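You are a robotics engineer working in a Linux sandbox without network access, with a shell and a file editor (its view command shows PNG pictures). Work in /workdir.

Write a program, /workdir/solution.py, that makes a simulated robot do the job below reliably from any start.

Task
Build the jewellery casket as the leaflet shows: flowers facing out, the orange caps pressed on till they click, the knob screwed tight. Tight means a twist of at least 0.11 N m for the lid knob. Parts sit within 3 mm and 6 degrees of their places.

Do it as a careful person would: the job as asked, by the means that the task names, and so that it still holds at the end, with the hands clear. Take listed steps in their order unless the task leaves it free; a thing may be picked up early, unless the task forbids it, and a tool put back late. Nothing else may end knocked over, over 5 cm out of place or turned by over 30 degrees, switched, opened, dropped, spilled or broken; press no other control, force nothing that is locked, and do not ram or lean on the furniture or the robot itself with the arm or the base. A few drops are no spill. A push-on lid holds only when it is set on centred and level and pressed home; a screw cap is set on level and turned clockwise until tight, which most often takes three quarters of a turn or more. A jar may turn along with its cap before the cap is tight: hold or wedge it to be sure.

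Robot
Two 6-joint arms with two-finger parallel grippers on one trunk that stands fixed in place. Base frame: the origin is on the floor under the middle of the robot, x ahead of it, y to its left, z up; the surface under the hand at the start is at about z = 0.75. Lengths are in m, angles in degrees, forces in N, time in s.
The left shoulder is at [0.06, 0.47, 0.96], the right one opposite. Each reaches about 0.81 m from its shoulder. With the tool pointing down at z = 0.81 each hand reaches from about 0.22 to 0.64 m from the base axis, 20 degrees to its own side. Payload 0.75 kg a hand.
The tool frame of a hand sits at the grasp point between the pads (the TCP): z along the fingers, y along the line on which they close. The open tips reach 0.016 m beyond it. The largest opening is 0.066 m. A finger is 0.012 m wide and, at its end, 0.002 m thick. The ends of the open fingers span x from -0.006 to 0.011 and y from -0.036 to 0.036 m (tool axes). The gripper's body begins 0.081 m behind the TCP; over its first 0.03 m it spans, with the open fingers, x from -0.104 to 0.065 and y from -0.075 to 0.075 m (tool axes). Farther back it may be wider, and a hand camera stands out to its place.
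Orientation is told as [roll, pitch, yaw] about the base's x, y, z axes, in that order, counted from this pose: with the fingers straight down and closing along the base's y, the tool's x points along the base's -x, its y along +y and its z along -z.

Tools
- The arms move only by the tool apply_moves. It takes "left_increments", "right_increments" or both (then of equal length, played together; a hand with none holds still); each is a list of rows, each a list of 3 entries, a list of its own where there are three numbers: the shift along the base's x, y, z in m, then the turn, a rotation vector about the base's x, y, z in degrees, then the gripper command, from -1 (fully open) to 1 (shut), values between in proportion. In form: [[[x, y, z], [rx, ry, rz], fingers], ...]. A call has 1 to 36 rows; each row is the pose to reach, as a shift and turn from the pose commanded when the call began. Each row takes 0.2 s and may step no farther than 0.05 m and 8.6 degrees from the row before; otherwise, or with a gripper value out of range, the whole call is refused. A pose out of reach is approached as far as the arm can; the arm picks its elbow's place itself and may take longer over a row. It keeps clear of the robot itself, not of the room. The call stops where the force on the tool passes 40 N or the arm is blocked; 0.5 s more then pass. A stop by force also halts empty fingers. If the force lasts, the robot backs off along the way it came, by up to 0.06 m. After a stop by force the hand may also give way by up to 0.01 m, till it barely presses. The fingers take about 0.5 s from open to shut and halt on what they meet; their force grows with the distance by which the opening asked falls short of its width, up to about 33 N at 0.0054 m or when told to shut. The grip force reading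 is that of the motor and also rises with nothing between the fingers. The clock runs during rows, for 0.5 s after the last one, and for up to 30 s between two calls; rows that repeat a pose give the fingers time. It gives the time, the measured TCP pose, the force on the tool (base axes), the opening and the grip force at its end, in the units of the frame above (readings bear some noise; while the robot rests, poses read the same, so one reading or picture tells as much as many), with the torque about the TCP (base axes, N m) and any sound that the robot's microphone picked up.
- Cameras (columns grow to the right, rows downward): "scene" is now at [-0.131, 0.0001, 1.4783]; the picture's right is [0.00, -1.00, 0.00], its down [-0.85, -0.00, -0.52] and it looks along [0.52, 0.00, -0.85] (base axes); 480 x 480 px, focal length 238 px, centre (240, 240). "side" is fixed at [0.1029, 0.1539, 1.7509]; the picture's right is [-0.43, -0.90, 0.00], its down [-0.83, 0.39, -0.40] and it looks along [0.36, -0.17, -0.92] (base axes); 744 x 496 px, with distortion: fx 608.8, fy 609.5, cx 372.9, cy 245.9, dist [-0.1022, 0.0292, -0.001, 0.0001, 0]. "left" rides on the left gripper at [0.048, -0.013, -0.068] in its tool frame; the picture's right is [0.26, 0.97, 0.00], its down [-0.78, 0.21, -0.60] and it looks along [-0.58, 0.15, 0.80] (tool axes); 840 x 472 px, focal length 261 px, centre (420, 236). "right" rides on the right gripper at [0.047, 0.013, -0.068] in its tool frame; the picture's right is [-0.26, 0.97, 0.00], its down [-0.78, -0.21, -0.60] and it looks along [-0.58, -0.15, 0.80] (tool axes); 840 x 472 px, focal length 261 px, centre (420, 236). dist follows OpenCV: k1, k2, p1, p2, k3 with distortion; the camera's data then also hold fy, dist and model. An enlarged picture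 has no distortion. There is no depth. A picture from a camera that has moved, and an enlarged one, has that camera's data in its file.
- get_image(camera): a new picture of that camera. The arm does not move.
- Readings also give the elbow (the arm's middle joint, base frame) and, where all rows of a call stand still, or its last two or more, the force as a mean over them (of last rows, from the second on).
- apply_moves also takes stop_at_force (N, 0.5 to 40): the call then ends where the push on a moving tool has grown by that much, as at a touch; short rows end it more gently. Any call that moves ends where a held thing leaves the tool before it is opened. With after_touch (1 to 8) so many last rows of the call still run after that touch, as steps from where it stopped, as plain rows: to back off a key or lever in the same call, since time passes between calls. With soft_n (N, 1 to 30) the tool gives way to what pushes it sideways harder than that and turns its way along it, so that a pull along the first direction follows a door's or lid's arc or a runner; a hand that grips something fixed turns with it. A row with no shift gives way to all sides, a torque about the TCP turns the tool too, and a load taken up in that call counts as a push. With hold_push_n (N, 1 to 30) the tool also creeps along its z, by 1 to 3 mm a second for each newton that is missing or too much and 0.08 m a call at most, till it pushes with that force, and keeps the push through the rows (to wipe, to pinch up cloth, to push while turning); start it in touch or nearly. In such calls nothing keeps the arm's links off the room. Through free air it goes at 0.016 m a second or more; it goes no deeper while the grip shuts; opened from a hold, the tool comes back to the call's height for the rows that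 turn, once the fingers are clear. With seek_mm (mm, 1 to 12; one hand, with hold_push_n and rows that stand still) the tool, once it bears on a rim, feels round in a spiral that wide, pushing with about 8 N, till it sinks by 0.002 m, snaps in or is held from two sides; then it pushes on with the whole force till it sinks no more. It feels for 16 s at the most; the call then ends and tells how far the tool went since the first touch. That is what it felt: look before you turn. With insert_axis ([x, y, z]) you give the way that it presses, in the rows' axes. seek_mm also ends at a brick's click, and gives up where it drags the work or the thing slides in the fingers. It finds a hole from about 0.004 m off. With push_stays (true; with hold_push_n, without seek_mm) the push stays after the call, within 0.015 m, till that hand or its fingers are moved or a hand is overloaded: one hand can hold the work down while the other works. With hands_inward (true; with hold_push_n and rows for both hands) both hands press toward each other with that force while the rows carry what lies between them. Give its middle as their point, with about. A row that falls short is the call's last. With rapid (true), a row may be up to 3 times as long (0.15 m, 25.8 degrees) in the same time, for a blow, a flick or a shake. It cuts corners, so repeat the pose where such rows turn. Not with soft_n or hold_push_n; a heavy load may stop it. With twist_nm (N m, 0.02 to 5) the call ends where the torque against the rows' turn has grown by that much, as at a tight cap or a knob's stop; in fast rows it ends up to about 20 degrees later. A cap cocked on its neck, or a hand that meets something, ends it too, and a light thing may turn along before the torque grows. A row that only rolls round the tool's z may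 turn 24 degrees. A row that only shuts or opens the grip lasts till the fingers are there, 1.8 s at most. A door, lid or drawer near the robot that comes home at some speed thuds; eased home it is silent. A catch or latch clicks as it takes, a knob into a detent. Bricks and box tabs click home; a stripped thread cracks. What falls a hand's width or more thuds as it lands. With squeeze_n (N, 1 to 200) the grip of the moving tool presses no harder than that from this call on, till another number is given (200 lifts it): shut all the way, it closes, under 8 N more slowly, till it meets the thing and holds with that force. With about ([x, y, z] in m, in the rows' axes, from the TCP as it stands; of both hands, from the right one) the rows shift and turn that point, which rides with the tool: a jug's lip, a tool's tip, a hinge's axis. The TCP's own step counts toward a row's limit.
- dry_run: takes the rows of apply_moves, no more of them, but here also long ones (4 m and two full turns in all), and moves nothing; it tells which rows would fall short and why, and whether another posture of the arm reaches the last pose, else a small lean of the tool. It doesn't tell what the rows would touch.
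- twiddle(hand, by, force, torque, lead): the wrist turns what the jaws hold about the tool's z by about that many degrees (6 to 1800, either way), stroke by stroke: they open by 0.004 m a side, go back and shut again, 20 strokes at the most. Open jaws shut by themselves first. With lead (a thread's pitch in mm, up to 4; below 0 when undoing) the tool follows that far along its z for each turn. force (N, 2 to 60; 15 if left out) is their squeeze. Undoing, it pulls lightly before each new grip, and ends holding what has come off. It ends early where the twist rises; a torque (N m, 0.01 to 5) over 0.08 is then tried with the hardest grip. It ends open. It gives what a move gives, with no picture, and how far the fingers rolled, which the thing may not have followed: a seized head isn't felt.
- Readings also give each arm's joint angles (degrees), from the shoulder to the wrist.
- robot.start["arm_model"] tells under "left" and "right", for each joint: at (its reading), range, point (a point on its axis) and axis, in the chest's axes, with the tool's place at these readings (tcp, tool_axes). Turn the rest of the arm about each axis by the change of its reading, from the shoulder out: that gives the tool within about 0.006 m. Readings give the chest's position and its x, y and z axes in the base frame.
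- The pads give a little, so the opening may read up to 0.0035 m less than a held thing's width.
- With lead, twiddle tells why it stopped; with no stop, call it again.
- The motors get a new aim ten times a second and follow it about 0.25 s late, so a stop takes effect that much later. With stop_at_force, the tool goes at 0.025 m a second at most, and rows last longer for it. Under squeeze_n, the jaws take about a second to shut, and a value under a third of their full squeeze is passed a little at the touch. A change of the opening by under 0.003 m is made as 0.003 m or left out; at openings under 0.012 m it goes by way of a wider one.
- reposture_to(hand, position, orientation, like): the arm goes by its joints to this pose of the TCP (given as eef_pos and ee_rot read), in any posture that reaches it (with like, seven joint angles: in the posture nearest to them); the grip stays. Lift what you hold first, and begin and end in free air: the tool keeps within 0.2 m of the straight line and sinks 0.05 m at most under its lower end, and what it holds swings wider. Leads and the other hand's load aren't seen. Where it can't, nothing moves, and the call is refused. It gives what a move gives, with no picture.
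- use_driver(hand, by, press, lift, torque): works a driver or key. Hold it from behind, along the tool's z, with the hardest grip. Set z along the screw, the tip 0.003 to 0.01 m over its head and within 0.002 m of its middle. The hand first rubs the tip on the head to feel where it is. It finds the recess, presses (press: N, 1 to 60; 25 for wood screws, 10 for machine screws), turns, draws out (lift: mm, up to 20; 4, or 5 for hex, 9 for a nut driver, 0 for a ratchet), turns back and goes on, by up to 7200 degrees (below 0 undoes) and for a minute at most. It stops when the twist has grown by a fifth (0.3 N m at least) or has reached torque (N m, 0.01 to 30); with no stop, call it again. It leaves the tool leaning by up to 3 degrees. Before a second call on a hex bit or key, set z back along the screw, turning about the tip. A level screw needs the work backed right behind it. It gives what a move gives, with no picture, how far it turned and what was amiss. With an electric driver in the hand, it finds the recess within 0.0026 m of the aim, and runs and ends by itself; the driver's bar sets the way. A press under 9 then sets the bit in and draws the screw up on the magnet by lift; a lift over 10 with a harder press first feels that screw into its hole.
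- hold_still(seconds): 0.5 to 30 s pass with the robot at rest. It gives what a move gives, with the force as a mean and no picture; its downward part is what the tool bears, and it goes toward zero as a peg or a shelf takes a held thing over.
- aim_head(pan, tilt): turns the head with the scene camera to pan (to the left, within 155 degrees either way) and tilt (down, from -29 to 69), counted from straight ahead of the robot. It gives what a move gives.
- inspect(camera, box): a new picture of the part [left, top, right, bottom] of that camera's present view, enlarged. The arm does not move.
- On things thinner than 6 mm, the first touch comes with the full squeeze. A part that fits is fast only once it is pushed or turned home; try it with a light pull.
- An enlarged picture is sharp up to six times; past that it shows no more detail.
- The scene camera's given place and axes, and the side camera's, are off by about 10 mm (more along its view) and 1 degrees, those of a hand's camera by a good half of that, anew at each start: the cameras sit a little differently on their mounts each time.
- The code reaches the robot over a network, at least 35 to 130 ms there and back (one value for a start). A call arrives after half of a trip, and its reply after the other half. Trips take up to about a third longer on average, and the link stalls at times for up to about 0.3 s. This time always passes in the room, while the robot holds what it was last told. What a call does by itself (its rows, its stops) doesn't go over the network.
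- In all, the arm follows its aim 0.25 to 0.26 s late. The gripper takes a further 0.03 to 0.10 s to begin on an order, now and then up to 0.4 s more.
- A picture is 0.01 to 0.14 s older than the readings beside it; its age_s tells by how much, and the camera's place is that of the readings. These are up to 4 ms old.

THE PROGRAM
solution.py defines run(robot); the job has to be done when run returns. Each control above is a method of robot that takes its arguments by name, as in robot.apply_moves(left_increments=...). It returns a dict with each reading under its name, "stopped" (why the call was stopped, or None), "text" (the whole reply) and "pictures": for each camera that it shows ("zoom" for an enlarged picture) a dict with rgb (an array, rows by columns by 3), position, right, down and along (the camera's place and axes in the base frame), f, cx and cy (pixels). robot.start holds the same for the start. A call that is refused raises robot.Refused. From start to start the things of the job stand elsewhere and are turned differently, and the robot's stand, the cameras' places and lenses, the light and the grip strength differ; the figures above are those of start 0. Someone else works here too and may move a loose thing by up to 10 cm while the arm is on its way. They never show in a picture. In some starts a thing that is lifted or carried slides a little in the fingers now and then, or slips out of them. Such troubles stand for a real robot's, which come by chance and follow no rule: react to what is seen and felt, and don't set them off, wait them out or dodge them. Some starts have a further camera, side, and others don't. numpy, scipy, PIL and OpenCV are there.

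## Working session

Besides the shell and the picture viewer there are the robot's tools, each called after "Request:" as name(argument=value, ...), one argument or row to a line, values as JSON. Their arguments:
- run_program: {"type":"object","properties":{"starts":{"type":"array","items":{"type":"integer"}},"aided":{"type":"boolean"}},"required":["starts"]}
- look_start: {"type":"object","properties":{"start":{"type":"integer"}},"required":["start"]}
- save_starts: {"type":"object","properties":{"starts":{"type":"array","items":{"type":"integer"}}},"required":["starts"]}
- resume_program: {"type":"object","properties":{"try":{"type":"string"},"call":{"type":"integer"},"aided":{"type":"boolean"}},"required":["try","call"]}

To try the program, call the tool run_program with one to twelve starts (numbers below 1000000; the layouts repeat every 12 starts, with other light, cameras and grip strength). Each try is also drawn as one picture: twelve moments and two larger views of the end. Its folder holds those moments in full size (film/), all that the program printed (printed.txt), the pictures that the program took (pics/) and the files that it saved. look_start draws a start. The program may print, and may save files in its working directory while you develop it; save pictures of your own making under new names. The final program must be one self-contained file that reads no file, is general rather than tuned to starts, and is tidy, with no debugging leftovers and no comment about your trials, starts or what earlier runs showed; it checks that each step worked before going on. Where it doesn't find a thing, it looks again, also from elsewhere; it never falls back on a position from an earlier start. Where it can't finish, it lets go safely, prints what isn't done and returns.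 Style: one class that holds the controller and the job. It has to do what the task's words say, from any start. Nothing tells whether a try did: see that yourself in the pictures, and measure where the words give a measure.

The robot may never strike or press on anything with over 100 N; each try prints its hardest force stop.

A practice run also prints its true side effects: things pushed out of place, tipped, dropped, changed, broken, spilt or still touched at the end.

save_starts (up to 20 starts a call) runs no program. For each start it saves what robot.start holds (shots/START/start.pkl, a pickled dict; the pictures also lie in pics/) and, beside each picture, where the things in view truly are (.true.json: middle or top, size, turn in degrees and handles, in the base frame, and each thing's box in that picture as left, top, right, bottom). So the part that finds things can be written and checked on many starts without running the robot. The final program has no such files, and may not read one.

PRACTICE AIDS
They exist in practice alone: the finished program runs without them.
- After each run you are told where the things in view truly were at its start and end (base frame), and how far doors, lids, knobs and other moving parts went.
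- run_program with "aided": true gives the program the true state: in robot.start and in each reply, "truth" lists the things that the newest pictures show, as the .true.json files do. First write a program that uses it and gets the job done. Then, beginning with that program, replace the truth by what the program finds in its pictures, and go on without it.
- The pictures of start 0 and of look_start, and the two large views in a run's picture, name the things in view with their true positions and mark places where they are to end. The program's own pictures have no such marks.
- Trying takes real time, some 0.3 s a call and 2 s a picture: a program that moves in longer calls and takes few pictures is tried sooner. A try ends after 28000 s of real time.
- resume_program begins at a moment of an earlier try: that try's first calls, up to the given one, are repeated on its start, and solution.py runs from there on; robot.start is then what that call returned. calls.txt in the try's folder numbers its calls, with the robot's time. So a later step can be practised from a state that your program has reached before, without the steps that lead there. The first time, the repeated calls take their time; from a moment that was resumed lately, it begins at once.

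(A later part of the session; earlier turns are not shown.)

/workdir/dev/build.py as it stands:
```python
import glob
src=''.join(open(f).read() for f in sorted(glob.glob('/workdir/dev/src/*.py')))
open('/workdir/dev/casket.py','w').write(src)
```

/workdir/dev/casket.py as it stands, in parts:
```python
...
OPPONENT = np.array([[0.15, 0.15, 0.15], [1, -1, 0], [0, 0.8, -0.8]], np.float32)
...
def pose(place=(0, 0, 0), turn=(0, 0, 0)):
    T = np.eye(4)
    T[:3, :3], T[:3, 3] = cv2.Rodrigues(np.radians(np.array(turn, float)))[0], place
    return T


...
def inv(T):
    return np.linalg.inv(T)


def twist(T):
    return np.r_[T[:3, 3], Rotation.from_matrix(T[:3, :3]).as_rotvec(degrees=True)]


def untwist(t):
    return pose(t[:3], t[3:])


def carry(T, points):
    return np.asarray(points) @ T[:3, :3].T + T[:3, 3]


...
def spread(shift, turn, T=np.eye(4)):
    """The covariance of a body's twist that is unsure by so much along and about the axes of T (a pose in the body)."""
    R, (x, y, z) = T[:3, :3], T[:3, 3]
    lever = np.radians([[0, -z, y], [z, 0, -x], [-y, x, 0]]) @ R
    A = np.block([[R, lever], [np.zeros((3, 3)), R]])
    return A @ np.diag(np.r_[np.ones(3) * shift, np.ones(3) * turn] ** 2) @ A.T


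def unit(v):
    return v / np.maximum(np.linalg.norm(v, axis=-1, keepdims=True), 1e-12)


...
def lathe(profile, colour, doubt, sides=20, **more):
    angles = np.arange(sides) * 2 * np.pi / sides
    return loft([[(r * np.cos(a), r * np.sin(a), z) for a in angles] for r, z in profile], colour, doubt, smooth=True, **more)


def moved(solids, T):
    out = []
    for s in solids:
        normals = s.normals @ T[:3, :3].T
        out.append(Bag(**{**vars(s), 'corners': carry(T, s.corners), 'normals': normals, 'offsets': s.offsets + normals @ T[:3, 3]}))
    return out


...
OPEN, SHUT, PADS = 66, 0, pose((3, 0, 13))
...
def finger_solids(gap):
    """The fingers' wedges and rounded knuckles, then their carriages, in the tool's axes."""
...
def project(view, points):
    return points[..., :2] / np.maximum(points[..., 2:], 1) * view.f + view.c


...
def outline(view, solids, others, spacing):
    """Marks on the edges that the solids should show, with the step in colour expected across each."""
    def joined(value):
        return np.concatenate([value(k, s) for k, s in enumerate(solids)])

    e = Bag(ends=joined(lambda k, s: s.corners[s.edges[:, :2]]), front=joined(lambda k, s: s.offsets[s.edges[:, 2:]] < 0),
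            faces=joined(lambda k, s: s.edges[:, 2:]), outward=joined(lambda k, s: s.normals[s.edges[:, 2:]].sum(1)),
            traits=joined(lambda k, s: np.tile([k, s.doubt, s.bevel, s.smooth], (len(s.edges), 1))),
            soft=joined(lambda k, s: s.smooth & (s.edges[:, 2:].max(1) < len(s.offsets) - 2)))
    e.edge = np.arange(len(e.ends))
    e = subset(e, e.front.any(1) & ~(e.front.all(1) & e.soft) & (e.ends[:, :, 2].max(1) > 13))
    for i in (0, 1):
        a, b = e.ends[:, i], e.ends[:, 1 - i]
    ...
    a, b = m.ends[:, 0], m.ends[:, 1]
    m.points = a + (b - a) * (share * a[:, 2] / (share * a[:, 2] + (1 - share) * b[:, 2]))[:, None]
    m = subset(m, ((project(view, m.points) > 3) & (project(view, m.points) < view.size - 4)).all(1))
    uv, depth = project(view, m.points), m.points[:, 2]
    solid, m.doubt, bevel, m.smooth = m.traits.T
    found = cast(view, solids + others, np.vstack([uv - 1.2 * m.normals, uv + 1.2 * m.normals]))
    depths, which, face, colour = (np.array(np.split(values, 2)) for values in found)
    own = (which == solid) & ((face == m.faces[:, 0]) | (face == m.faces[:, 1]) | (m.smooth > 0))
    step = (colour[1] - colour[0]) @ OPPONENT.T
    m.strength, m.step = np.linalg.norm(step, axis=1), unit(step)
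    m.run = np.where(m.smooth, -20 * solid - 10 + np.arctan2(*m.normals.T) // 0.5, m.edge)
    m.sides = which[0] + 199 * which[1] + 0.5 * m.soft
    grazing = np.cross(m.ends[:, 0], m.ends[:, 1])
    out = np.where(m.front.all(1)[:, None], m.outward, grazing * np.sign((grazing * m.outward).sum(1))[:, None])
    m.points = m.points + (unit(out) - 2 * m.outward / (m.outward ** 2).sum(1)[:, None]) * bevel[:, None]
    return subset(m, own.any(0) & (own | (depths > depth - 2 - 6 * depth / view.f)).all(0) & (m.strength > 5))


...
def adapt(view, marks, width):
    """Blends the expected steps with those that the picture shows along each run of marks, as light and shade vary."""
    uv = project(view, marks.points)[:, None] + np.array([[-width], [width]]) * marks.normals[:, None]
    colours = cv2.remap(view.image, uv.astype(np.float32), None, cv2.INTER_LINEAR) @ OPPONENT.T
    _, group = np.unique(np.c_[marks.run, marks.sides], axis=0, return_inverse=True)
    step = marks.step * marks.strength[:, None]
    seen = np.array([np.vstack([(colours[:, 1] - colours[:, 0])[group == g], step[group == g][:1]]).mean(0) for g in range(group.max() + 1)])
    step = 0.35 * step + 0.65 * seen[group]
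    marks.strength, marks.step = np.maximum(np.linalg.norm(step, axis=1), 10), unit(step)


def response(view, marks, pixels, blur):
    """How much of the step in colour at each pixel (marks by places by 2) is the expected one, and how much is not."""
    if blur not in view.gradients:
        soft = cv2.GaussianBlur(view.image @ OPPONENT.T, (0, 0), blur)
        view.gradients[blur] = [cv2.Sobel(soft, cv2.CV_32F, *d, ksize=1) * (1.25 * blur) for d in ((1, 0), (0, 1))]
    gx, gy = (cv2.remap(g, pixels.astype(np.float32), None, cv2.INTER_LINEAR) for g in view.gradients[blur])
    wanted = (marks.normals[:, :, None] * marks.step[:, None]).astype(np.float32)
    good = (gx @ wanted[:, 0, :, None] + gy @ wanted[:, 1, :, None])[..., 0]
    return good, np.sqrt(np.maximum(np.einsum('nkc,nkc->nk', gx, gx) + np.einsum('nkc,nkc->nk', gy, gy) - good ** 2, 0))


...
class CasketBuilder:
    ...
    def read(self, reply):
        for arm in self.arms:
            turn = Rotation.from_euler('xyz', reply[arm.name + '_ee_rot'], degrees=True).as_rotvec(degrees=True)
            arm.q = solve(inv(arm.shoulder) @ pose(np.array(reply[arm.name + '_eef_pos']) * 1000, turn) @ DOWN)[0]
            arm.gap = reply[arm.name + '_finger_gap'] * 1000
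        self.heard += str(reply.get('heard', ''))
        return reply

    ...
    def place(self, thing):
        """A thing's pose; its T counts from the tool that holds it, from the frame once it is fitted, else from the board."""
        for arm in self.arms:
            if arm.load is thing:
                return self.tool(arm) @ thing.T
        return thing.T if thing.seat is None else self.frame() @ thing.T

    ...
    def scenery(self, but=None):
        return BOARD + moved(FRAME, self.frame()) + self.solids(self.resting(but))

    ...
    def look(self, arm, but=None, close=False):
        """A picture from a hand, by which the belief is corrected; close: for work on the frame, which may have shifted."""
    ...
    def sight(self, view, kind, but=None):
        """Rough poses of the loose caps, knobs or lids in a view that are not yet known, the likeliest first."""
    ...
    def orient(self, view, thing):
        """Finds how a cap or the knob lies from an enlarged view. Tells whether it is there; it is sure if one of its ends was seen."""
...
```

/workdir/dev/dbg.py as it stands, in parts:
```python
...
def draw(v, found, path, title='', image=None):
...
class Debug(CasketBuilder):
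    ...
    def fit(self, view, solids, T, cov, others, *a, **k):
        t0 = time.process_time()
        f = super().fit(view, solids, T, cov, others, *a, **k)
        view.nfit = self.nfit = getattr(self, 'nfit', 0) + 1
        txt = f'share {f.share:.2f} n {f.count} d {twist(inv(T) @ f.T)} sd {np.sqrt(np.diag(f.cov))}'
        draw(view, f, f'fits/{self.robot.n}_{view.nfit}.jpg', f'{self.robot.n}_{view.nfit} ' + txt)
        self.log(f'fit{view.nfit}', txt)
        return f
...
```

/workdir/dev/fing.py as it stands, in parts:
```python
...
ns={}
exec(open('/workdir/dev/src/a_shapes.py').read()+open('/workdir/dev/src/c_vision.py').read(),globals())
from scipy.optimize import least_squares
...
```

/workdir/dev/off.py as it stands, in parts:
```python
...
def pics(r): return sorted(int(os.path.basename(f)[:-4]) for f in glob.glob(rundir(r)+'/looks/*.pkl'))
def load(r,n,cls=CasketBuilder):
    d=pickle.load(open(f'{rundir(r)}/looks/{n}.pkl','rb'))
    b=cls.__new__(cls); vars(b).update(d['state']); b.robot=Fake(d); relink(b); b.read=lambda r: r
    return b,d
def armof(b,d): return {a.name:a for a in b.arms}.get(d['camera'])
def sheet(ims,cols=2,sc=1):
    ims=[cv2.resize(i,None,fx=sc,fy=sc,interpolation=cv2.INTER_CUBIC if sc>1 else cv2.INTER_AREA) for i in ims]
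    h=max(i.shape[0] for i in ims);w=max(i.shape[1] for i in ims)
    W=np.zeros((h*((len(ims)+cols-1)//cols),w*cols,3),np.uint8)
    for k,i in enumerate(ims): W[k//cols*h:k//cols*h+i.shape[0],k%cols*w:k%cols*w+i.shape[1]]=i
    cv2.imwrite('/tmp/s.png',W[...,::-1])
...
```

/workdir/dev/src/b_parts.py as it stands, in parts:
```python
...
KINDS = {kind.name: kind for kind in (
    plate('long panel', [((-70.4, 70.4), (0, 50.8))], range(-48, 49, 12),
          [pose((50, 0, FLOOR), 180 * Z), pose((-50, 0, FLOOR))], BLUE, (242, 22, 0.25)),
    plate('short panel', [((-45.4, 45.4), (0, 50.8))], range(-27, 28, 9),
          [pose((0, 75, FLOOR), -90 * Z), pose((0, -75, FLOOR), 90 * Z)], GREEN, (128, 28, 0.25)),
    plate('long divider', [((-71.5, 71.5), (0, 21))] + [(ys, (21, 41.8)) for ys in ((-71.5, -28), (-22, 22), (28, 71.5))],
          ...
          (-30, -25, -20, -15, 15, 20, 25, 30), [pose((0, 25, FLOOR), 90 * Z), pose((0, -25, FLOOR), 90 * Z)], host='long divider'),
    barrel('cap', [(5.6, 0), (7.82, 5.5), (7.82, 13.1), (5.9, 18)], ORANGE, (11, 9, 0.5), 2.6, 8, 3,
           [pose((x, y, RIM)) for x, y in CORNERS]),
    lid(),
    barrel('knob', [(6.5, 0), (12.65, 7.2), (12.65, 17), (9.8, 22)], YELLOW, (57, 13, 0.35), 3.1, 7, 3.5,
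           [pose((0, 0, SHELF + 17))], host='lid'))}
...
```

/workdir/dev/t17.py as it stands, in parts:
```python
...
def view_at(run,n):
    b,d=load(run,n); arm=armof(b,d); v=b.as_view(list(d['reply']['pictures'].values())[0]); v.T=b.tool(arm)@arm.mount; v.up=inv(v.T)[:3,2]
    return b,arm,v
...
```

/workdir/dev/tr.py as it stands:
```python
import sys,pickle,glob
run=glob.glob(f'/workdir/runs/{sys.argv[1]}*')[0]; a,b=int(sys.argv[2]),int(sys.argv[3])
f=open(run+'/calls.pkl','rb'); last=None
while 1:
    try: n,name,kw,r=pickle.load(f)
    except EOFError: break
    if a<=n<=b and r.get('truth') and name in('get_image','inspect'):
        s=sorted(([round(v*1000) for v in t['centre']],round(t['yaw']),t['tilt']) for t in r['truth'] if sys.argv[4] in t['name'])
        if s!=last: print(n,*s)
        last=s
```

View /tmp/s.png

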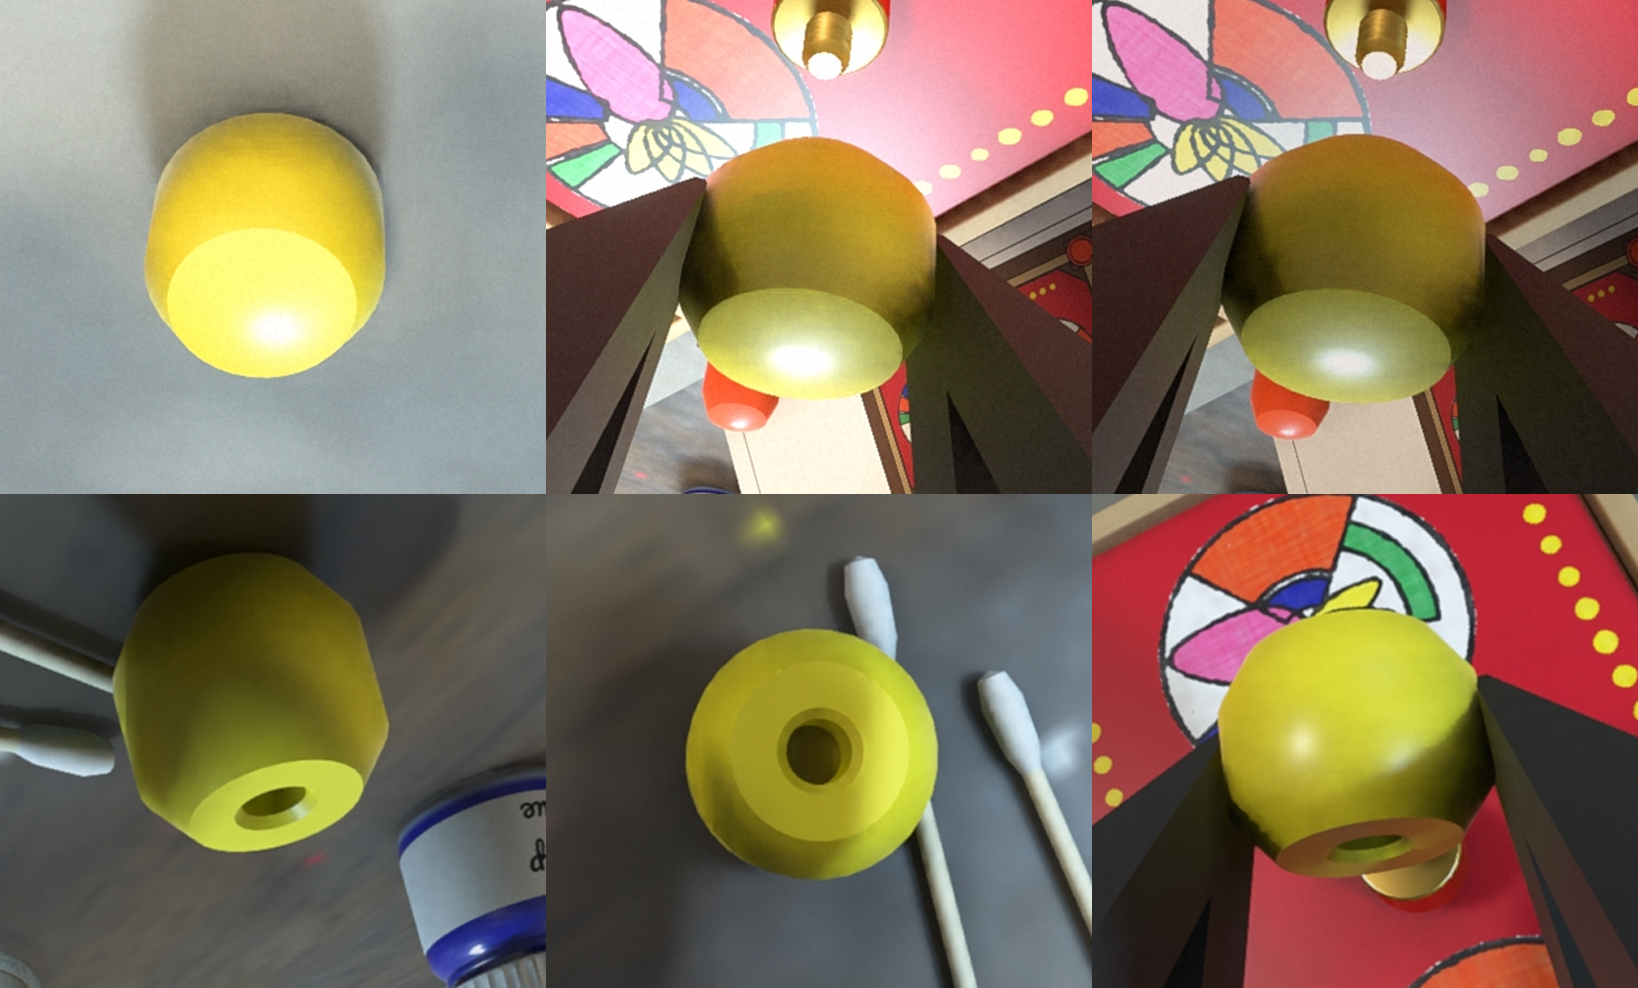

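```bash
cd /workdir/dev; cat t17.py | head -30; grep -h 'lid knob' -o ../shots/2/pics/*.true.json | wc -l; python3 -c "
import json,glob
for f in glob.glob('../shots/2/pics/*.true.json')[:4]:
    for t in json.load(open(f))['things']:
        if t['name'] in('lid knob','corner cap'): print(t['name'],t['size'],t['foot_top_z'],t['tilt'])" | sort | uniq
```

```text
from off import *
def view_at(run,n):
    b,d=load(run,n); arm=armof(b,d); v=b.as_view(list(d['reply']['pictures'].values())[0]); v.T=b.tool(arm)@arm.mount; v.up=inv(v.T)[:3,2]
    return b,arm,v
if __name__=='__main__':
  ims=[]
  for run,ns in (('011_start2',pics('011_start2')),('013',(695,698,705,710))):
    for n in ns:
        b,d=load(run,n)
        if d['camera']=='scene': continue
        b,arm,v=view_at(run,n); P=patches(tinted(v.image,(57,13,.3)),2)
        if not P: continue
        h=max(P,key=cv2.contourArea); x,y,w,hh=cv2.boundingRect(h)
        if w<45 or not .6<w/hh<1.6 or cv2.contourArea(h)<.7*w*hh: continue
        s=int(max(w,hh)*.7); cx,cy=x+w//2,y+hh//2
        im=cv2.resize(cv2.getRectSubPix(v.image.astype(np.uint8),(2*s,2*s),(cx,cy)),(380,380),interpolation=cv2.INTER_CUBIC)
        cv2.putText(im,f'{run} {n} w{w}',(4,14),0,.5,(255,0,0)); ims.append(im)
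  sheet(ims[:12],4,1); print(len(ims))
4
corner cap [0.016, 0.016, 0.018] [0.758, 0.776] 0
lid knob [0.026, 0.026, 0.022] [0.75, 0.772] 180
```

```bash
cd /workdir/dev; cat > t25.py <<'E'
from t17 import *
from scipy.optimize import least_squares
ring=np.array([(np.cos(a),np.sin(a),0) for a in np.arange(96)*np.pi/48])
def dist(uv,pts):
    h=cv2.convexHull(uv.astype(np.float32),returnPoints=False)[:,0]; P=uv[h]; e=unit(np.roll(P,-1,0)-P); n=e[:,::-1]*[1,-1]; n*=np.sign(((P-P.mean(0))*n).sum(1))[:,None]
    return (pts@n.T-(P*n).sum(1)).max(1)
def prof(p): return [(p[0],0),(p[1],p[2]),(p[3],p[4]),(p[5],22)]
p=np.array([8.4,12.65,6,12.65,17,9.8]); V=[]
for r,n,flip in [('013',695,0),('013',710,0),('018',714,0),('020_start14',629,1),('020_start14',679,1),('020_start14',696,1),('020_start14',701,1),('020_start14',706,1),('020_start14',711,1)]:
    b,arm,v=view_at(r,n); knob=[t for t in b.things if t.kind.name=='knob'][0]
    T=b.place(knob)
    if arm.load is None:
        P=b.sight(v,knob.kind,knob) 
        T=P[0] if P else T
        if flip: T=T@pose(Z*22,180*X)
    v.others=moved(finger_solids(arm.gap),inv(arm.mount)); v.P=inv(v.T)@T; v.b=b; v.name=(r,n); v.P0=v.P; v.held=arm.load is not None; V.append(v)
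for it in range(4):
    sol=[lathe(prof(p),YELLOW,.12,48)]
    for v in V:
        f=v.b.fit(v,sol,v.P,spread(*((2,2) if it==0 else (.5,1))),v.others,.9,4,3); v.P=f.T; v.f_=f; m=f.marks; k=m.trust>.03
        v.pts=(project(v,m.points)+m.normals*m.offset[:,None])[k]
    def res(x):
        out=[]
        for i,v in enumerate(V):
            d=np.r_[x[6+5*i:11+5*i],0]; T=v.P@untwist(d); R=[project(v,carry(T,ring*r+Z*z)) for r,z in prof(x)]
            near=R[0] if T[:3,2]@T[:3,3]>0 else R[-1]
            a,c=dist(np.vstack(R),v.pts),dist(near,v.pts); out+= [np.where(np.abs(a)<np.abs(c),a,c), twist(inv(v.P0)@T)[3:5]*(0.1 if v.held else 3)]
        return np.concatenate(out)
    x=least_squares(res,np.r_[p,np.zeros(5*len(V))],loss='soft_l1',f_scale=.5,diff_step=1e-3,x_scale=1,max_nfev=15).x; p=x[:6]
    for i,v in enumerate(V): v.P=v.P@untwist(np.r_[x[6+5*i:11+5*i],0])
    print(p,[round(v.f_.share,2) for v in V])
for v in V: print(v.name,twist(inv(v.P0)@v.P))
sheet([draw(v,v.f_,None)[60:420,240:600] for v in V],5,1)
E
python3 t25.py
```

```text
[ 9.32 13.58  6.01 13.57 16.7  10.49] [np.float64(0.86), np.float64(0.58), np.float64(0.62), np.float64(0.36), np.float64(0.31), np.float64(0.74), np.float64(0.77), np.float64(0.77), np.float64(0.74)]
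[ 9.86 14.19  5.52 14.13 16.6  10.95] [np.float64(0.94), np.float64(0.79), np.float64(0.81), np.float64(0.54), np.float64(0.48), np.float64(0.85), np.float64(0.88), np.float64(0.86), np.float64(0.93)]
[ 9.9  14.24  5.49 14.19 16.58 11.01] [np.float64(0.95), np.float64(0.96), np.float64(0.92), np.float64(0.98), np.float64(0.98), np.float64(0.86), np.float64(0.88), np.float64(0.87), np.float64(0.95)]
[ 9.9  14.25  5.49 14.2  16.58 11.02] [np.float64(0.95), np.float64(0.96), np.float64(0.91), np.float64(0.98), np.float64(0.99), np.float64(0.86), np.float64(0.88), np.float64(0.87), np.float64(0.94)]
('013', 695) [  5.48  -5.22 -11.94   0.1   -0.19  -0.07]
('013', 710) [ 6.24 -7.43 -6.23  0.27  0.08 -0.04]
('018', 714) [ 6.35 -7.64 -6.2  -0.07 -0.15  0.07]
('020_start14', 629) [ 3.33  2.01  5.02  0.04  0.51 -0.07]
('020_start14', 679) [ 2.94 -3.01  5.1   0.08  0.04 -0.06]
('020_start14', 696) [ 1.17  0.24 12.97 -0.27 -0.16  0.01]
('020_start14', 701) [ 0.06 -2.49 11.89 -0.05 -0.05 -0.01]
('020_start14', 706) [-1.88 -0.93 12.23 -0.17 -0.17 -0.03]
('020_start14', 711) [-1.11 -3.14 11.89 -0.08  0.07 -0.08]
```

```bash
cd /workdir/dev; for r in 013 017 018 019; do echo $r; python3 tr.py $r 700 900 'knob' | awk '{print $1,$2,$3,$4}' | tr '\n' ';' | cut -c1-600; echo; done; python3 tr.py 018 700 715 'painted lid'; grep -h "fit2\|fit3" ../runs/018_start5/log.txt | cut -c1-100 | head -30 | tail -14
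```

```text
013
705 ([348, -87, 769],;709 ([437, 101, 866],;713 ([437, 100, 852],;725 ([436, 102, 843],;

017
709 ([438, 101, 864],;713 ([437, 99, 853],;721 ([438, 99, 854],;729 ([436, 100, 843],;733 ([436, 99, 842],;741 ([437, 101, 845],;745 ([436, 100, 842],;749 ([436, 101, 844],;753 ([436, 100, 841],;757 ([437, 102, 842],;761 ([436, 101, 840],;765 ([436, 101, 842],;769 ([436, 101, 840],;774 ([436, 101, 841],;778 ([436, 101, 839],;783 ([428, 102, 844],;787 ([434, 99, 839],;791 ([435, 100, 839],;799 ([436, 100, 840],;803 ([436, 100, 839],;807 ([436, 101, 840],;811 ([436, 101, 839],;815 ([436, 101, 840],;819 ([436, 101, 839],;824 ([427, 112, 840],;828 ([429, 110, 839],;832 ([432, 112, 841],;836 ([431,

018
709 ([437, 100, 865],;713 ([438, 100, 852],;724 ([438, 100, 854],;733 ([437, 100, 843],;745 ([436, 98, 842],;749 ([437, 99, 842],;757 ([437, 98, 841],;761 ([438, 98, 841],;769 ([438, 98, 841],;781 ([438, 98, 840],;793 ([438, 98, 839],;798 ([437, 99, 839],;800 ([424, 105, 860],;804 ([436, 100, 839],;

019
709 ([438, 101, 864],;713 ([438, 100, 852],;714 ([437, 100, 852],;726 ([438, 100, 852],;743 ([439, 100, 854],;744 ([440, 100, 854],;761 ([440, 98, 854],;782 ([441, 99, 853],;800 ([440, 98, 853],;801 ([440, 98, 854],;820 ([440, 98, 857],;838 ([441, 100, 855],;839 ([441, 100, 856],;855 ([440, 99, 853],;

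709 ([436, 102, 822], -90, 0)
 733 1011.5   fit2 share 0.65 n 60 d [ 0.13 -0.12  0.07 -0.    0.01 -0.  ] sd [0.11 0.12 0.14 0.06 0
 733 1011.5   fit3 share 0.89 n 67 d [ 1.37  1.43  5.25 -0.68  1.19  0.  ] sd [0.31 0.29 0.43 0.65 0
 737 1023.5   fit2 share 0.29 n 10 d [ 0.17 -0.13 -0.02  0.   -0.01 -0.03] sd [0.32 0.5  0.36 0.08 0
 737 1023.5   fit3 share 0.44 n 33 d [-0.01 -3.26 -1.07  0.05 -0.03  0.  ] sd [0.15 0.49 0.4  0.3  0
 749 1048.5   fit2 share 0.36 n 5 d [-0.17 -0.1  -0.07  0.01  0.01 -0.  ] sd [0.46 0.64 0.31 0.08 0.
 749 1048.5   fit3 share 0.71 n 61 d [ 0.78 -1.23 -1.97 -0.01 -0.03 -0.  ] sd [0.15 0.45 0.22 0.26 0
 761 1071.9   fit2 share 0.29 n 4 d [-0.08 -0.09 -0.03  0.    0.   -0.  ] sd [0.5  0.69 0.3  0.08 0.
 761 1071.9   fit3 share 0.72 n 61 d [ 0.77  0.26 -0.91  0.04 -0.03  0.  ] sd [0.15 0.46 0.22 0.26 0
 773 1094.9   fit2 share 0.27 n 4 d [ 0.05 -0.21 -0.03  0.    0.01 -0.08] sd [0.75 0.73 0.3  0.08 0.
 773 1094.9   fit3 share 0.61 n 52 d [-0.05 -0.65 -0.48  0.02 -0.05  0.  ] sd [0.16 0.57 0.25 0.27 0
 785 1118.2   fit2 share 0.18 n 3 d [-0.07 -0.42 -0.05  0.    0.01 -0.09] sd [0.69 0.76 0.29 0.07 0.
 785 1118.2   fit3 share 0.58 n 49 d [-0.19 -0.2  -0.69 -0.06 -0.04  0.  ] sd [0.17 0.62 0.26 0.27 0
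 804 1141.6   fit2 share 0.28 n 13 d [ 1.95 -0.84  0.14 -0.05  0.03 -1.29] sd [0.24 0.31 0.21 0.08 0
 804 1141.6   fit3 share 0.53 n 56 d [ 1.75 -2.26  0.38 -0.05  3.25  0.  ] sd [0.48 0.23 0.57 0.83 0
```

```bash
cd /workdir/dev; sed -i "s/\[(6.5, 0), (12.65, 7.2), (12.65, 17), (9.8, 22)\]/[(8.95, 0), (12.9, 5), (12.9, 15), (10, 20)]/" src/b_parts.py; python3 build.py; python3 - <<'E'
s=open('t25.py').read()
a=s.index("def prof"); b=s.index("for it in range(4)")
s=s[:a]+'''def prof(p): return [(p[0],0),(p[1],p[2]),(p[3],p[4]),(p[5],18)]
p=np.array([5.6,7.82,5.5,7.82,13.1,5.9]); V=[]
for r,ns in (('011_start9',pics('011_start9')),('020_start14',pics('020_start14'))):
  k=0
  for n in ns:
    b,d=load(r,n)
    if d['region'] is None or d['camera']=='scene' or (r[:3]=='020' and not 440<n<500): continue
    b,arm,v=view_at(r,n); v.gain=1; kind=KINDS['cap']; v.hand=moved(finger_solids(arm.gap),inv(arm.mount))
    if arm.load: th=arm.load; T=b.place(th)
    else:
        b.things=[t for t in b.things if t.kind.name!='cap']; P=b.sight(v,kind)
        if not P: continue
        th=Bag(kind=kind,T=P[0],seat=None,sure=False); b.things.append(th)
        if not b.orient(v,th): print('no',r,n); continue
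        T=th.T
    v.others=v.hand; v.P=inv(v.T)@T; v.b=b; v.name=(r,n,th.sure,T[:3,2]); v.P0=v.P; v.held=True; V.append(v)
'''+s[b:].replace('YELLOW','ORANGE').replace('[60:420,240:600] for v in V],5,1','[60:420,240:600] for v in V[:15]],5,.8').replace('round(v.f_.share,2)','int(v.f_.share*100)')
open('t26.py','w').write(s)
E
python3 t26.py
```

```text
no 011_start9 22
no 011_start9 35
no 011_start9 36
no 011_start9 43
no 011_start9 49
no 011_start9 50
[ 5.73  7.84  4.96  7.91 12.9   5.94] [61, 86, 98, 93, 86, 53, 57, 87, 96]
[ 5.72  7.88  4.79  7.96 12.84  5.97] [63, 87, 98, 93, 88, 60, 58, 87, 96]
[ 5.72  7.89  4.76  7.97 12.83  5.97] [67, 91, 98, 93, 90, 62, 59, 87, 96]
[ 5.73  7.9   4.74  7.98 12.82  5.98] [67, 93, 98, 93, 90, 62, 59, 87, 96]
('011_start9', 28, np.True_, array([-0.46, -0.15, -0.88])) [ 1.04 -1.72  3.94 -2.86 -2.2   0.08]
('011_start9', 42, np.False_, array([-0.44, -0.88,  0.19])) [-2.89  0.29  0.03  0.61 -0.28  0.01]
('011_start9', 57, np.True_, array([0., 0., 1.])) [ 0.28  0.   -1.91  0.13 -0.16  0.01]
('011_start9', 63, np.True_, array([0., 0., 1.])) [ 0.58 -0.68 -1.71 -0.1  -0.1  -0.01]
('020_start14', 450, np.True_, array([0., 0., 1.])) [ 1.69 -0.61 -1.8  -0.   -0.41 -0.01]
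('020_start14', 463, np.True_, array([ 0., -0.,  1.])) [ 0.9  -0.43 -0.7  -0.12  0.69 -0.02]
('020_start14', 467, np.True_, array([ 0., -0.,  1.])) [ 1.44 -0.6  -0.78 -0.24 -0.06 -0.03]
('020_start14', 486, np.True_, array([0., 0., 1.])) [-0.48  0.78 -1.2   0.44  0.19  0.04]
('020_start14', 491, np.True_, array([0., 0., 1.])) [ 1.07 -0.65 -2.24 -0.12 -0.24 -0.03]
```

View /tmp/s.png

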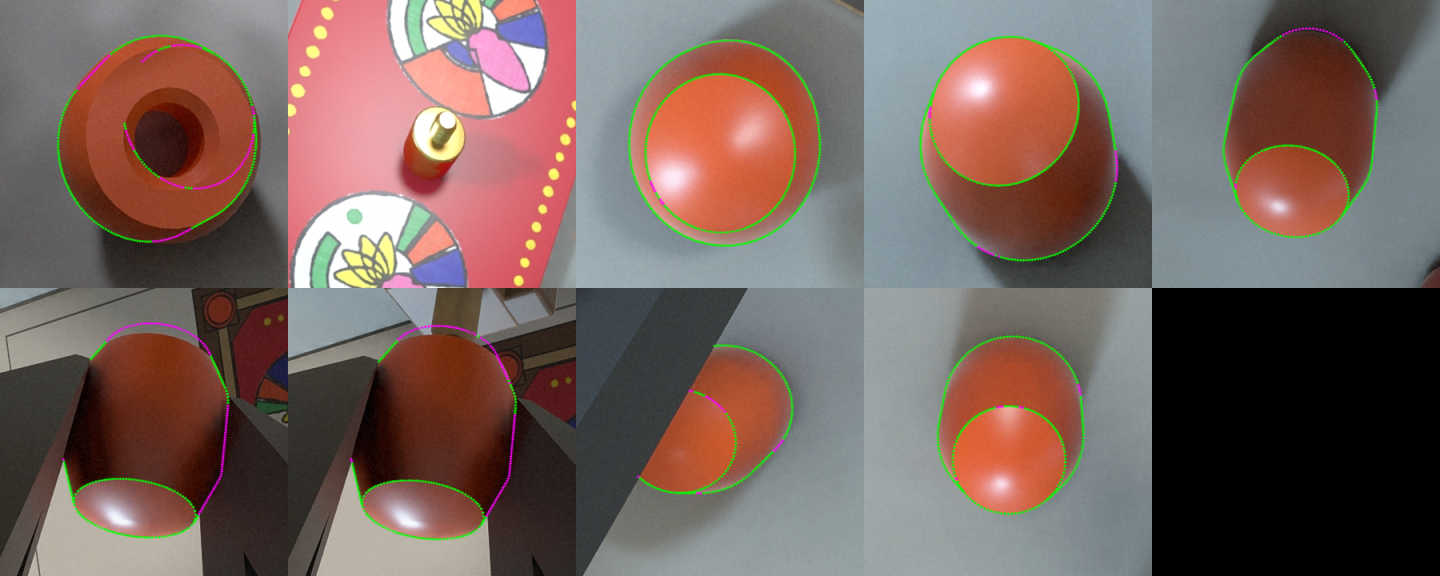

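```bash
cd /workdir/dev; sed -i "s/\[(5.6, 0), (7.82, 5.5), (7.82, 13.1), (5.9, 18)\]/[(6.1, 0), (7.9, 3.8), (7.9, 11.6), (5.95, 16.6)]/" src/b_parts.py; python3 build.py; sed -i 's/^def prof.*/def prof(p): return [(p[0],0),(7.9,p[1]),(p[2],p[3]),(p[4],p[5])]/; s/^p=np.array.*/p=np.array([6.1,3.8,7.9,11.6,5.95,16.6]); V=[]/; s/not 440<n<500/not 440<n<540/; s/if d\[.region.\] is None or/if n==42 or d["region"] is None or/' t26.py; python3 t26.py
```

```text
no 011_start9 22
no 011_start9 35
no 011_start9 36
no 011_start9 43
no 011_start9 49
no 011_start9 50
[ 6.3   3.35  7.98 11.37  5.99 16.53] [57, 98, 93, 95, 67, 73, 87, 95, 77, 78, 100, 73]
[ 6.46  3.07  8.02 11.27  6.02 16.44] [58, 98, 93, 94, 73, 74, 87, 96, 79, 78, 100, 72]
[ 6.51  3.06  8.01 11.2   6.01 16.37] [70, 98, 93, 95, 78, 75, 87, 96, 79, 78, 99, 72]
[ 6.53  3.03  8.01 11.18  6.01 16.36] [69, 98, 93, 96, 78, 76, 87, 96, 79, 78, 99, 72]
('011_start9', 28, np.True_, array([-0.48, -0.14, -0.86])) [ 1.02 -1.84  5.45 -5.85 -1.85 -0.05]
('011_start9', 57, np.True_, array([0., 0., 1.])) [ 0.14  0.01 -1.06  0.15  0.01  0.01]
('011_start9', 63, np.True_, array([0., 0., 1.])) [ 0.32 -0.37 -0.82  0.07  0.01 -0.01]
('020_start14', 450, np.True_, array([0., 0., 1.])) [ 1.15 -0.41 -1.03  0.13 -0.14  0.02]
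('020_start14', 463, np.True_, array([ 0., -0.,  1.])) [ 1.42 -0.58  0.68 -0.07  0.61 -0.04]
('020_start14', 467, np.True_, array([ 0., -0.,  1.])) [ 1.62 -0.64  0.75 -0.16  0.05 -0.04]
('020_start14', 486, np.True_, array([0., 0., 1.])) [-0.15  0.3   0.01  0.26  0.16  0.03]
('020_start14', 491, np.True_, array([0., 0., 1.])) [ 0.67 -0.4  -1.26 -0.03 -0.07 -0.04]
('020_start14', 504, np.True_, array([-0.,  0.,  1.])) [ 0.78 -0.44  0.26  0.54  0.89 -0.04]
('020_start14', 508, np.True_, array([ 0., -0.,  1.])) [ 0.9  -0.61  0.25  0.15  0.63 -0.05]
('020_start14', 525, np.True_, array([0., 0., 1.])) [-0.11  0.02 -1.1   0.4   0.14  0.01]
('020_start14', 539, np.True_, array([-0., -0.,  1.])) [-0.68 -0.35 -0.16 -0.45  1.49  0.01]
```

View /tmp/s.png

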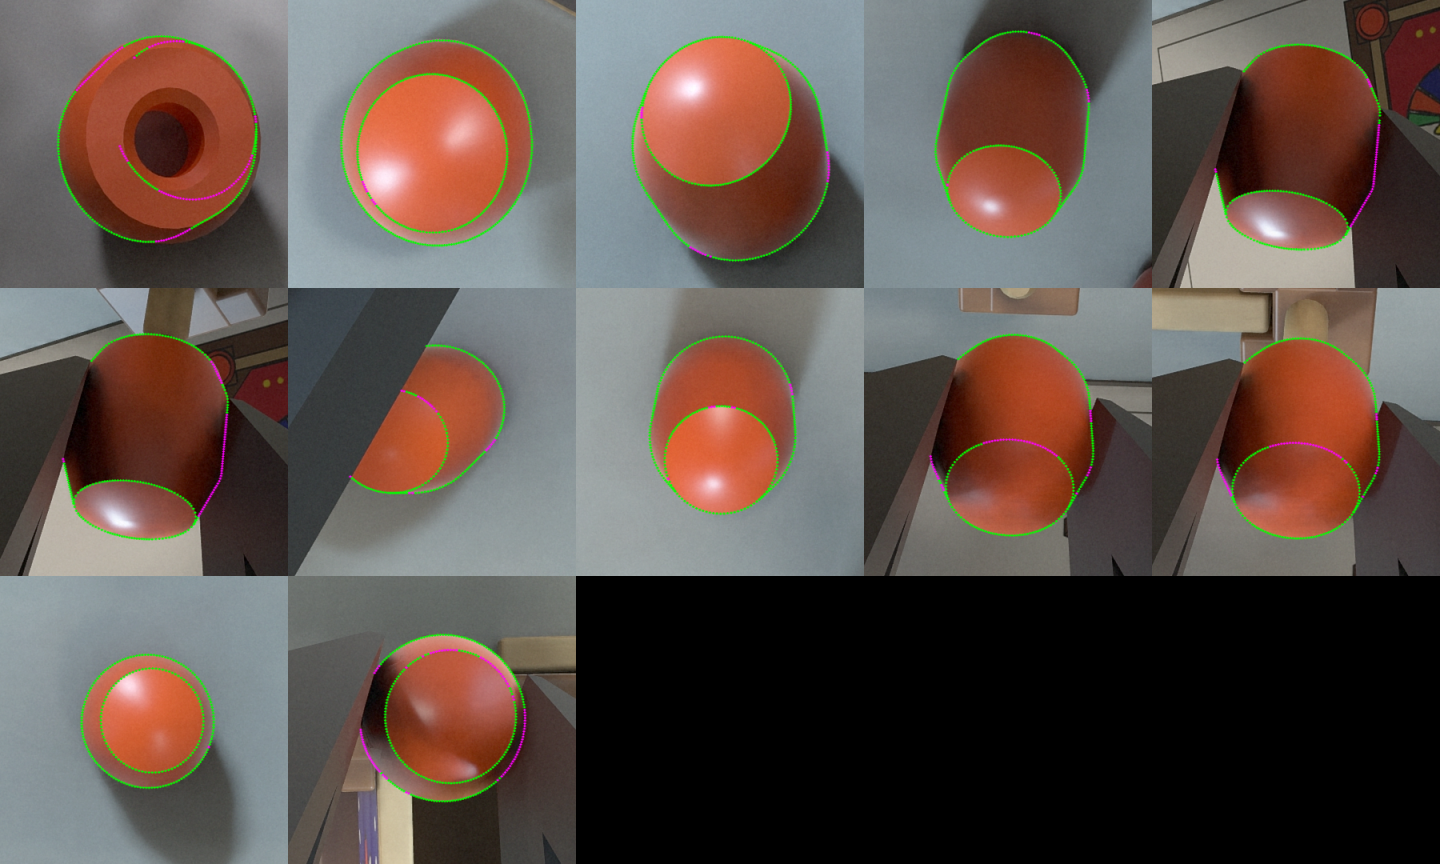

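```bash
cd /workdir/dev; cp -r src src_ctx5; cp casket.py casket_old.py; python3 - <<'E'
s=open('src/b_parts.py').read()
s=s.replace("[(6.1, 0), (7.9, 3.8), (7.9, 11.6), (5.95, 16.6)]","[(6.5, 0), (7.95, 3), (7.95, 11), (6, 16.1)]")
open('src/b_parts.py','w').write(s)
s=open('src/c_vision.py').read()
s=s.replace('''    """Marks on the edges that the solids should show, with the step in colour expected across each."""''','''    """Marks on the edges that the solids should show, with the step in colour expected across each.

    Between faces of one colour either side may be the brighter one.
    """''')
s=s.replace('''    step = (colour[1] - colour[0]) @ OPPONENT.T
    m.strength, m.step = np.linalg.norm(step, axis=1), unit(step)
''','''    step = (colour[1] - colour[0]) @ OPPONENT.T
    apart = (np.linalg.norm(step, axis=1) > 5) | (own.all(0) & (face[0] != face[1])) | (depths.max(0) > depth + 4 + 6 * depth / view.f)
    m.either = (np.abs(unit(colour[1]) - unit(colour[0])).max(1) < 1e-6) & (np.ptp(colour[0], axis=1) > 5) & apart
    step[m.either] = 0.22 * colour[:, m.either].max(0) @ OPPONENT.T
    m.strength, m.step = np.linalg.norm(step, axis=1), unit(step)
''')
s=s.replace('''    seen = np.array([np.vstack([(colours[:, 1] - colours[:, 0])[group == g], step[group == g][:1]]).mean(0) for g in range(group.max() + 1)])
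    step = 0.35 * step + 0.65 * seen[group]
''','''    sums = np.array([(colours[:, 1] - colours[:, 0])[group == g].sum(0) for g in range(group.max() + 1)])[group]
    step[marks.either & ((sums * step).sum(1) < 0)] *= -1
    step = 0.35 * step + 0.65 * (sums + step) / (np.bincount(group)[group, None] + 1)
''')
s=s.replace('''    return good, np.sqrt(''','''    good[marks.either] = np.abs(good[marks.either])
    return good, np.sqrt(''')
open('src/c_vision.py','w').write(s)
E
python3 build.py; cat > t27.py <<'E'
# in-hand tracking test on logged pictures
from off import *
import casket_old
RUNS=sys.argv[1].split(','); rng=np.random.default_rng(1)
def cases():
    for r in RUNS:
        ref=None
        for n in pics(r):
            b,d=load(r,n); arm=armof(b,d)
            if arm is None or d['region'] is not None or arm.load is None or arm.load.kind.style!='plate': 
                if arm is not None and arm.load is None: ref=None
                continue
            v=b.look(arm,close=True); yield r,n,b,arm,v
S=[((1, 0.4, 1), (2.5, 2.5, 1.5)), ((4, 1, 4), (6, 12, 5))]
for r,n,b,arm,v in cases():
    th=arm.load; T=inv(v.T)@b.place(th); oth=moved(b.scenery(th),inv(v.T))+v.fingers; out=[]
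    for F in (casket_old.fit,fit):
        f=max([F(v,th.kind.solids,T,spread(*S[0],inv(th.T)@PADS),oth,rng,3) for _ in range(2)],key=lambda f:f.share)
        d=twist(inv(PADS)@th.T@inv(T)@f.T@inv(th.T)@PADS); out.append(f'{f.share:.2f} {f.count:3d} x{d[0]:5.1f} z{d[2]:5.1f} r{d[4]:5.1f}')
    if len(sys.argv)<3 or sys.argv[2] in th.kind.name: print(r[4:],n,th.kind.name[:7],' | '.join(out))
E
python3 t27.py 020_start12,020_start13 divider
```

```text
start12 304 long di 0.75 236 x  0.4 z -0.5 r -0.7 | 0.89 294 x  0.3 z -0.0 r -0.1
start12 308 long di 0.74 236 x -0.1 z -0.2 r  0.5 | 0.85 305 x -0.1 z -0.2 r  0.5
start12 311 long di 0.73 229 x -0.0 z  0.0 r -0.0 | 0.85 305 x -0.0 z  0.1 r -0.1
start12 321 long di 0.66 211 x  0.1 z -0.2 r -0.4 | 0.84 295 x  0.0 z  0.0 r -0.1
start12 331 long di 0.73 237 x  0.1 z -0.3 r -0.7 | 0.83 288 x -0.0 z  0.2 r  0.4
start12 343 long di 0.66 212 x  0.1 z -0.4 r -0.7 | 0.69 231 x  0.0 z  0.2 r -0.1
start12 361 short d 0.86 130 x  0.0 z  0.1 r -0.3 | 0.82 133 x  0.0 z  0.4 r -0.3
start12 365 short d 0.81 140 x  0.0 z  0.4 r -0.3 | 0.83 149 x  0.1 z  0.6 r -0.5
start12 383 short d 0.65  97 x -0.0 z -0.4 r -0.4 | 0.77 141 x -0.1 z -0.3 r -0.0
start12 387 short d 0.20  18 x  0.1 z  0.1 r  0.3 | 0.79 145 x  0.3 z -0.0 r -0.2
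start12 391 short d 0.74 110 x  0.2 z  0.1 r -0.3 | 0.80 143 x  0.1 z  0.0 r -0.2
start12 412 short d 0.61  91 x -0.4 z -0.1 r -0.4 | 0.77 141 x -0.5 z -0.0 r  0.0
start12 416 short d 0.26  24 x -0.2 z  0.1 r  0.8 | 0.77 142 x  0.1 z -0.2 r  0.1
start12 420 short d 0.74 110 x  0.1 z -0.0 r -0.1 | 0.78 141 x -0.0 z -0.1 r  0.2
start12 444 short d 0.63  92 x -0.3 z -0.2 r -0.4 | 0.76 133 x -0.4 z -0.2 r -0.0
start12 448 short d 0.32  30 x -0.0 z -0.1 r  0.6 | 0.77 139 x  0.1 z -0.2 r  0.3
start12 452 short d 0.74 109 x  0.0 z  0.0 r  0.1 | 0.79 138 x -0.0 z -0.1 r  0.3
start12 475 short d 0.63  93 x  0.1 z  0.4 r  0.4 | 0.76 134 x  0.1 z  0.2 r  0.4
start12 479 short d 0.39  37 x  0.1 z -0.0 r  0.4 | 0.79 142 x  0.1 z -0.1 r  0.2
start13 251 long di 0.81 246 x -0.1 z -0.1 r  0.3 | 0.77 290 x -0.1 z  0.0 r  0.2
start13 256 long di 0.73 252 x -0.2 z  0.6 r -0.6 | 0.81 325 x -0.1 z  0.4 r -0.4
start13 259 long di 0.70 237 x -0.1 z  0.2 r -0.2 | 0.80 321 x  0.1 z -0.1 r  0.1
start13 265 long di 0.71 235 x -0.0 z -0.0 r  0.0 | 0.80 316 x  0.1 z -0.2 r  0.3
start13 273 long di 0.77 253 x  0.1 z -0.4 r -0.6 | 0.79 289 x  0.1 z -0.4 r -0.5
start13 285 long di 0.79 267 x -0.1 z  0.5 r  0.2 | 0.76 288 x -0.0 z  0.3 r  0.4
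start13 301 short d 0.80 118 x -0.2 z  0.6 r -0.1 | 0.73 116 x -0.2 z  0.6 r -0.1
start13 305 short d 0.76 130 x  0.0 z  0.4 r -0.2 | 0.85 155 x  0.0 z  0.5 r -0.3
start13 324 short d 0.61  92 x -0.2 z  0.2 r -0.1 | 0.68 115 x -0.2 z  0.1 r -0.0
start13 328 short d 0.47  58 x  0.2 z -0.3 r  0.1 | 0.64 109 x  0.3 z -0.1 r -0.0
start13 331 short d 0.54  72 x  0.0 z -0.2 r  0.2 | 0.75 127 x  0.1 z  0.1 r -0.1
start13 342 short d 0.55  72 x  0.5 z -0.0 r -0.1 | 0.72 121 x  0.3 z -1.2 r -2.0
start13 357 short d 0.32  45 x  0.3 z -0.1 r -1.7 | 0.21  21 x -0.5 z -0.0 r  0.4
start13 361 short d 0.44  49 x -0.1 z -0.1 r  0.2 | 0.47  52 x -0.5 z -0.5 r  1.9
start13 383 short d 0.90 139 x  0.1 z -0.3 r  0.0 | 0.82 158 x  0.1 z -0.3 r  0.0
start13 387 short d 0.32  35 x  0.6 z -0.6 r -0.9 | 0.69 133 x  0.3 z -1.1 r -0.0
start13 391 short d 0.79 119 x  0.3 z  0.2 r -0.4 | 0.77 153 x  0.0 z -0.5 r  0.3
start13 412 short d 0.67  92 x -0.8 z  0.5 r -0.3 | 0.78 140 x -0.7 z  0.0 r  0.1
start13 416 short d 0.23  20 x  0.1 z -0.1 r -0.1 | 0.64 114 x  0.1 z -0.2 r  0.0
start13 420 short d 0.55  60 x  0.0 z -0.5 r  1.1 | 0.40  70 x  0.1 z -0.5 r  1.0
```

```bash
cd /workdir/dev; cat > t28.py <<'E'
# recovery of simulated slides
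from off import *
from collections import Counter
RUNS=sys.argv[1].split(','); rng=np.random.default_rng(1)
C=[]
for r in RUNS:
    for n in pics(r)[::2]:
        b,d=load(r,n); arm=armof(b,d)
        if arm is None or d['region'] is not None or arm.load is None or arm.load.kind.style!='plate': continue
        v=b.look(arm,close=True); th=arm.load; T=inv(v.T)@b.place(th); oth=moved(b.scenery(th),inv(v.T))+v.fingers
        f=b.fit(v,th.kind.solids,T,spread((1,.4,1),(2.5,2.5,1.5),inv(th.T)@PADS),oth,.9,3,3)
        if f.share>.6: C.append((r,n,b,v,th.kind,inv(arm.mount),arm.mount@f.T,oth,f.share))
print(len(C),np.percentile([c[-1] for c in C],[0,10,50,90]))
rows=[]
for r,n,b,v,kind,M,H,oth,s0 in C:
    for size in (1.5,4,9):
        sl=rng.normal(0,1,3)*size*[.5,.5,1]; H1=PADS@pose((sl[0],0,sl[1]),Y*sl[2])@inv(PADS)@H; res=[]
        for seed,sh,tu in [(0,(1,.4,1),(2.5,2.5,1.5)),(0,(3,.6,3),(2.5,6,2))]*2+[(a,(4,.6,4),(2.5,6,2)) for a in (-10,10,-20,20)]:
            H2=PADS@pose(turn=Y*seed)@inv(PADS)@H1
            f=fit(v,kind.solids,M@H2,spread(sh,tu,inv(H2)@PADS),oth,rng,3)
            e=np.abs(carry(inv(M)@f.T,kind.corners)-carry(H,kind.corners)).max(); res.append((f.share,f.count,e,f.marks.trust.sum() if f.count else 0))
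        rows.append((r,n,kind.name,size,s0,res))
pickle.dump(rows,open(f'/tmp/t28_{RUNS[0]}.pkl','wb'))
E
time (python3 t28.py 020_start12,020_start21 & python3 t28.py 020_start13,020_start14; wait); cat > t29.py <<'E'
import pickle,glob,numpy as np
rows=sum([pickle.load(open(f,'rb')) for f in glob.glob('/tmp/t28_*.pkl')],[])
def ev(name,pick):
    out=[]
    for size in (1.5,4,9):
        R=[pick(np.array(r[5])) for r in rows if r[3]==size]
        out.append(f"ok {np.mean([x is not None and x[2]<1.2 for x in R]):.2f} <3 {np.mean([x is not None and 1.2<=x[2]<3 for x in R]):.2f} bad {np.mean([x is not None and x[2]>=3 for x in R]):.2f} none {np.mean([x is None for x in R]):.2f}")
    print(name.ljust(14),' | '.join(out))
def stagewise(enough,least,col=0):
    def pick(R):
        best=R[0]
        for x in R:
            if x[col]>best[col]: best=x
            if best[0]>enough: break
        return best if best[0]>least else None
    return pick
for e in (.45,.6,.7,.8,1): ev(f'share {e}',stagewise(e,.45))
for e in (.7,1): ev(f'count {e}',stagewise(e,.45,1)); ev(f'trust {e}',stagewise(e,.45,3))
ev('trust 1 .55',stagewise(1,.55,3))
E
python3 t29.py
```

```text
28 [0.62 0.69 0.79 0.88]
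38 [0.64 0.69 0.8  0.94]
share 0.45     ok 0.79 <3 0.20 bad 0.02 none 0.00 | ok 0.48 <3 0.29 bad 0.21 none 0.02 | ok 0.21 <3 0.17 bad 0.59 none 0.03
share 0.6      ok 0.79 <3 0.20 bad 0.02 none 0.00 | ok 0.50 <3 0.27 bad 0.21 none 0.02 | ok 0.30 <3 0.21 bad 0.45 none 0.03
share 0.7      ok 0.80 <3 0.18 bad 0.02 none 0.00 | ok 0.61 <3 0.23 bad 0.15 none 0.02 | ok 0.35 <3 0.29 bad 0.33 none 0.03
share 0.8      ok 0.82 <3 0.17 bad 0.02 none 0.00 | ok 0.67 <3 0.23 bad 0.09 none 0.02 | ok 0.42 <3 0.29 bad 0.26 none 0.03
share 1        ok 0.79 <3 0.15 bad 0.06 none 0.00 | ok 0.68 <3 0.21 bad 0.09 none 0.02 | ok 0.45 <3 0.33 bad 0.18 none 0.03
count 0.7      ok 0.80 <3 0.18 bad 0.02 none 0.00 | ok 0.61 <3 0.23 bad 0.15 none 0.02 | ok 0.35 <3 0.29 bad 0.32 none 0.05
trust 0.7      ok 0.79 <3 0.20 bad 0.02 none 0.00 | ok 0.59 <3 0.24 bad 0.15 none 0.02 | ok 0.36 <3 0.29 bad 0.30 none 0.05
count 1        ok 0.79 <3 0.15 bad 0.06 none 0.00 | ok 0.68 <3 0.21 bad 0.09 none 0.02 | ok 0.45 <3 0.35 bad 0.15 none 0.05
trust 1        ok 0.76 <3 0.15 bad 0.09 none 0.00 | ok 0.64 <3 0.27 bad 0.08 none 0.02 | ok 0.53 <3 0.26 bad 0.17 none 0.05
trust 1 .55    ok 0.74 <3 0.15 bad 0.09 none 0.02 | ok 0.64 <3 0.27 bad 0.08 none 0.02 | ok 0.53 <3 0.26 bad 0.17 none 0.05
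real	1m6.067s
user	1m53.631s
sys	0m3.087s
```

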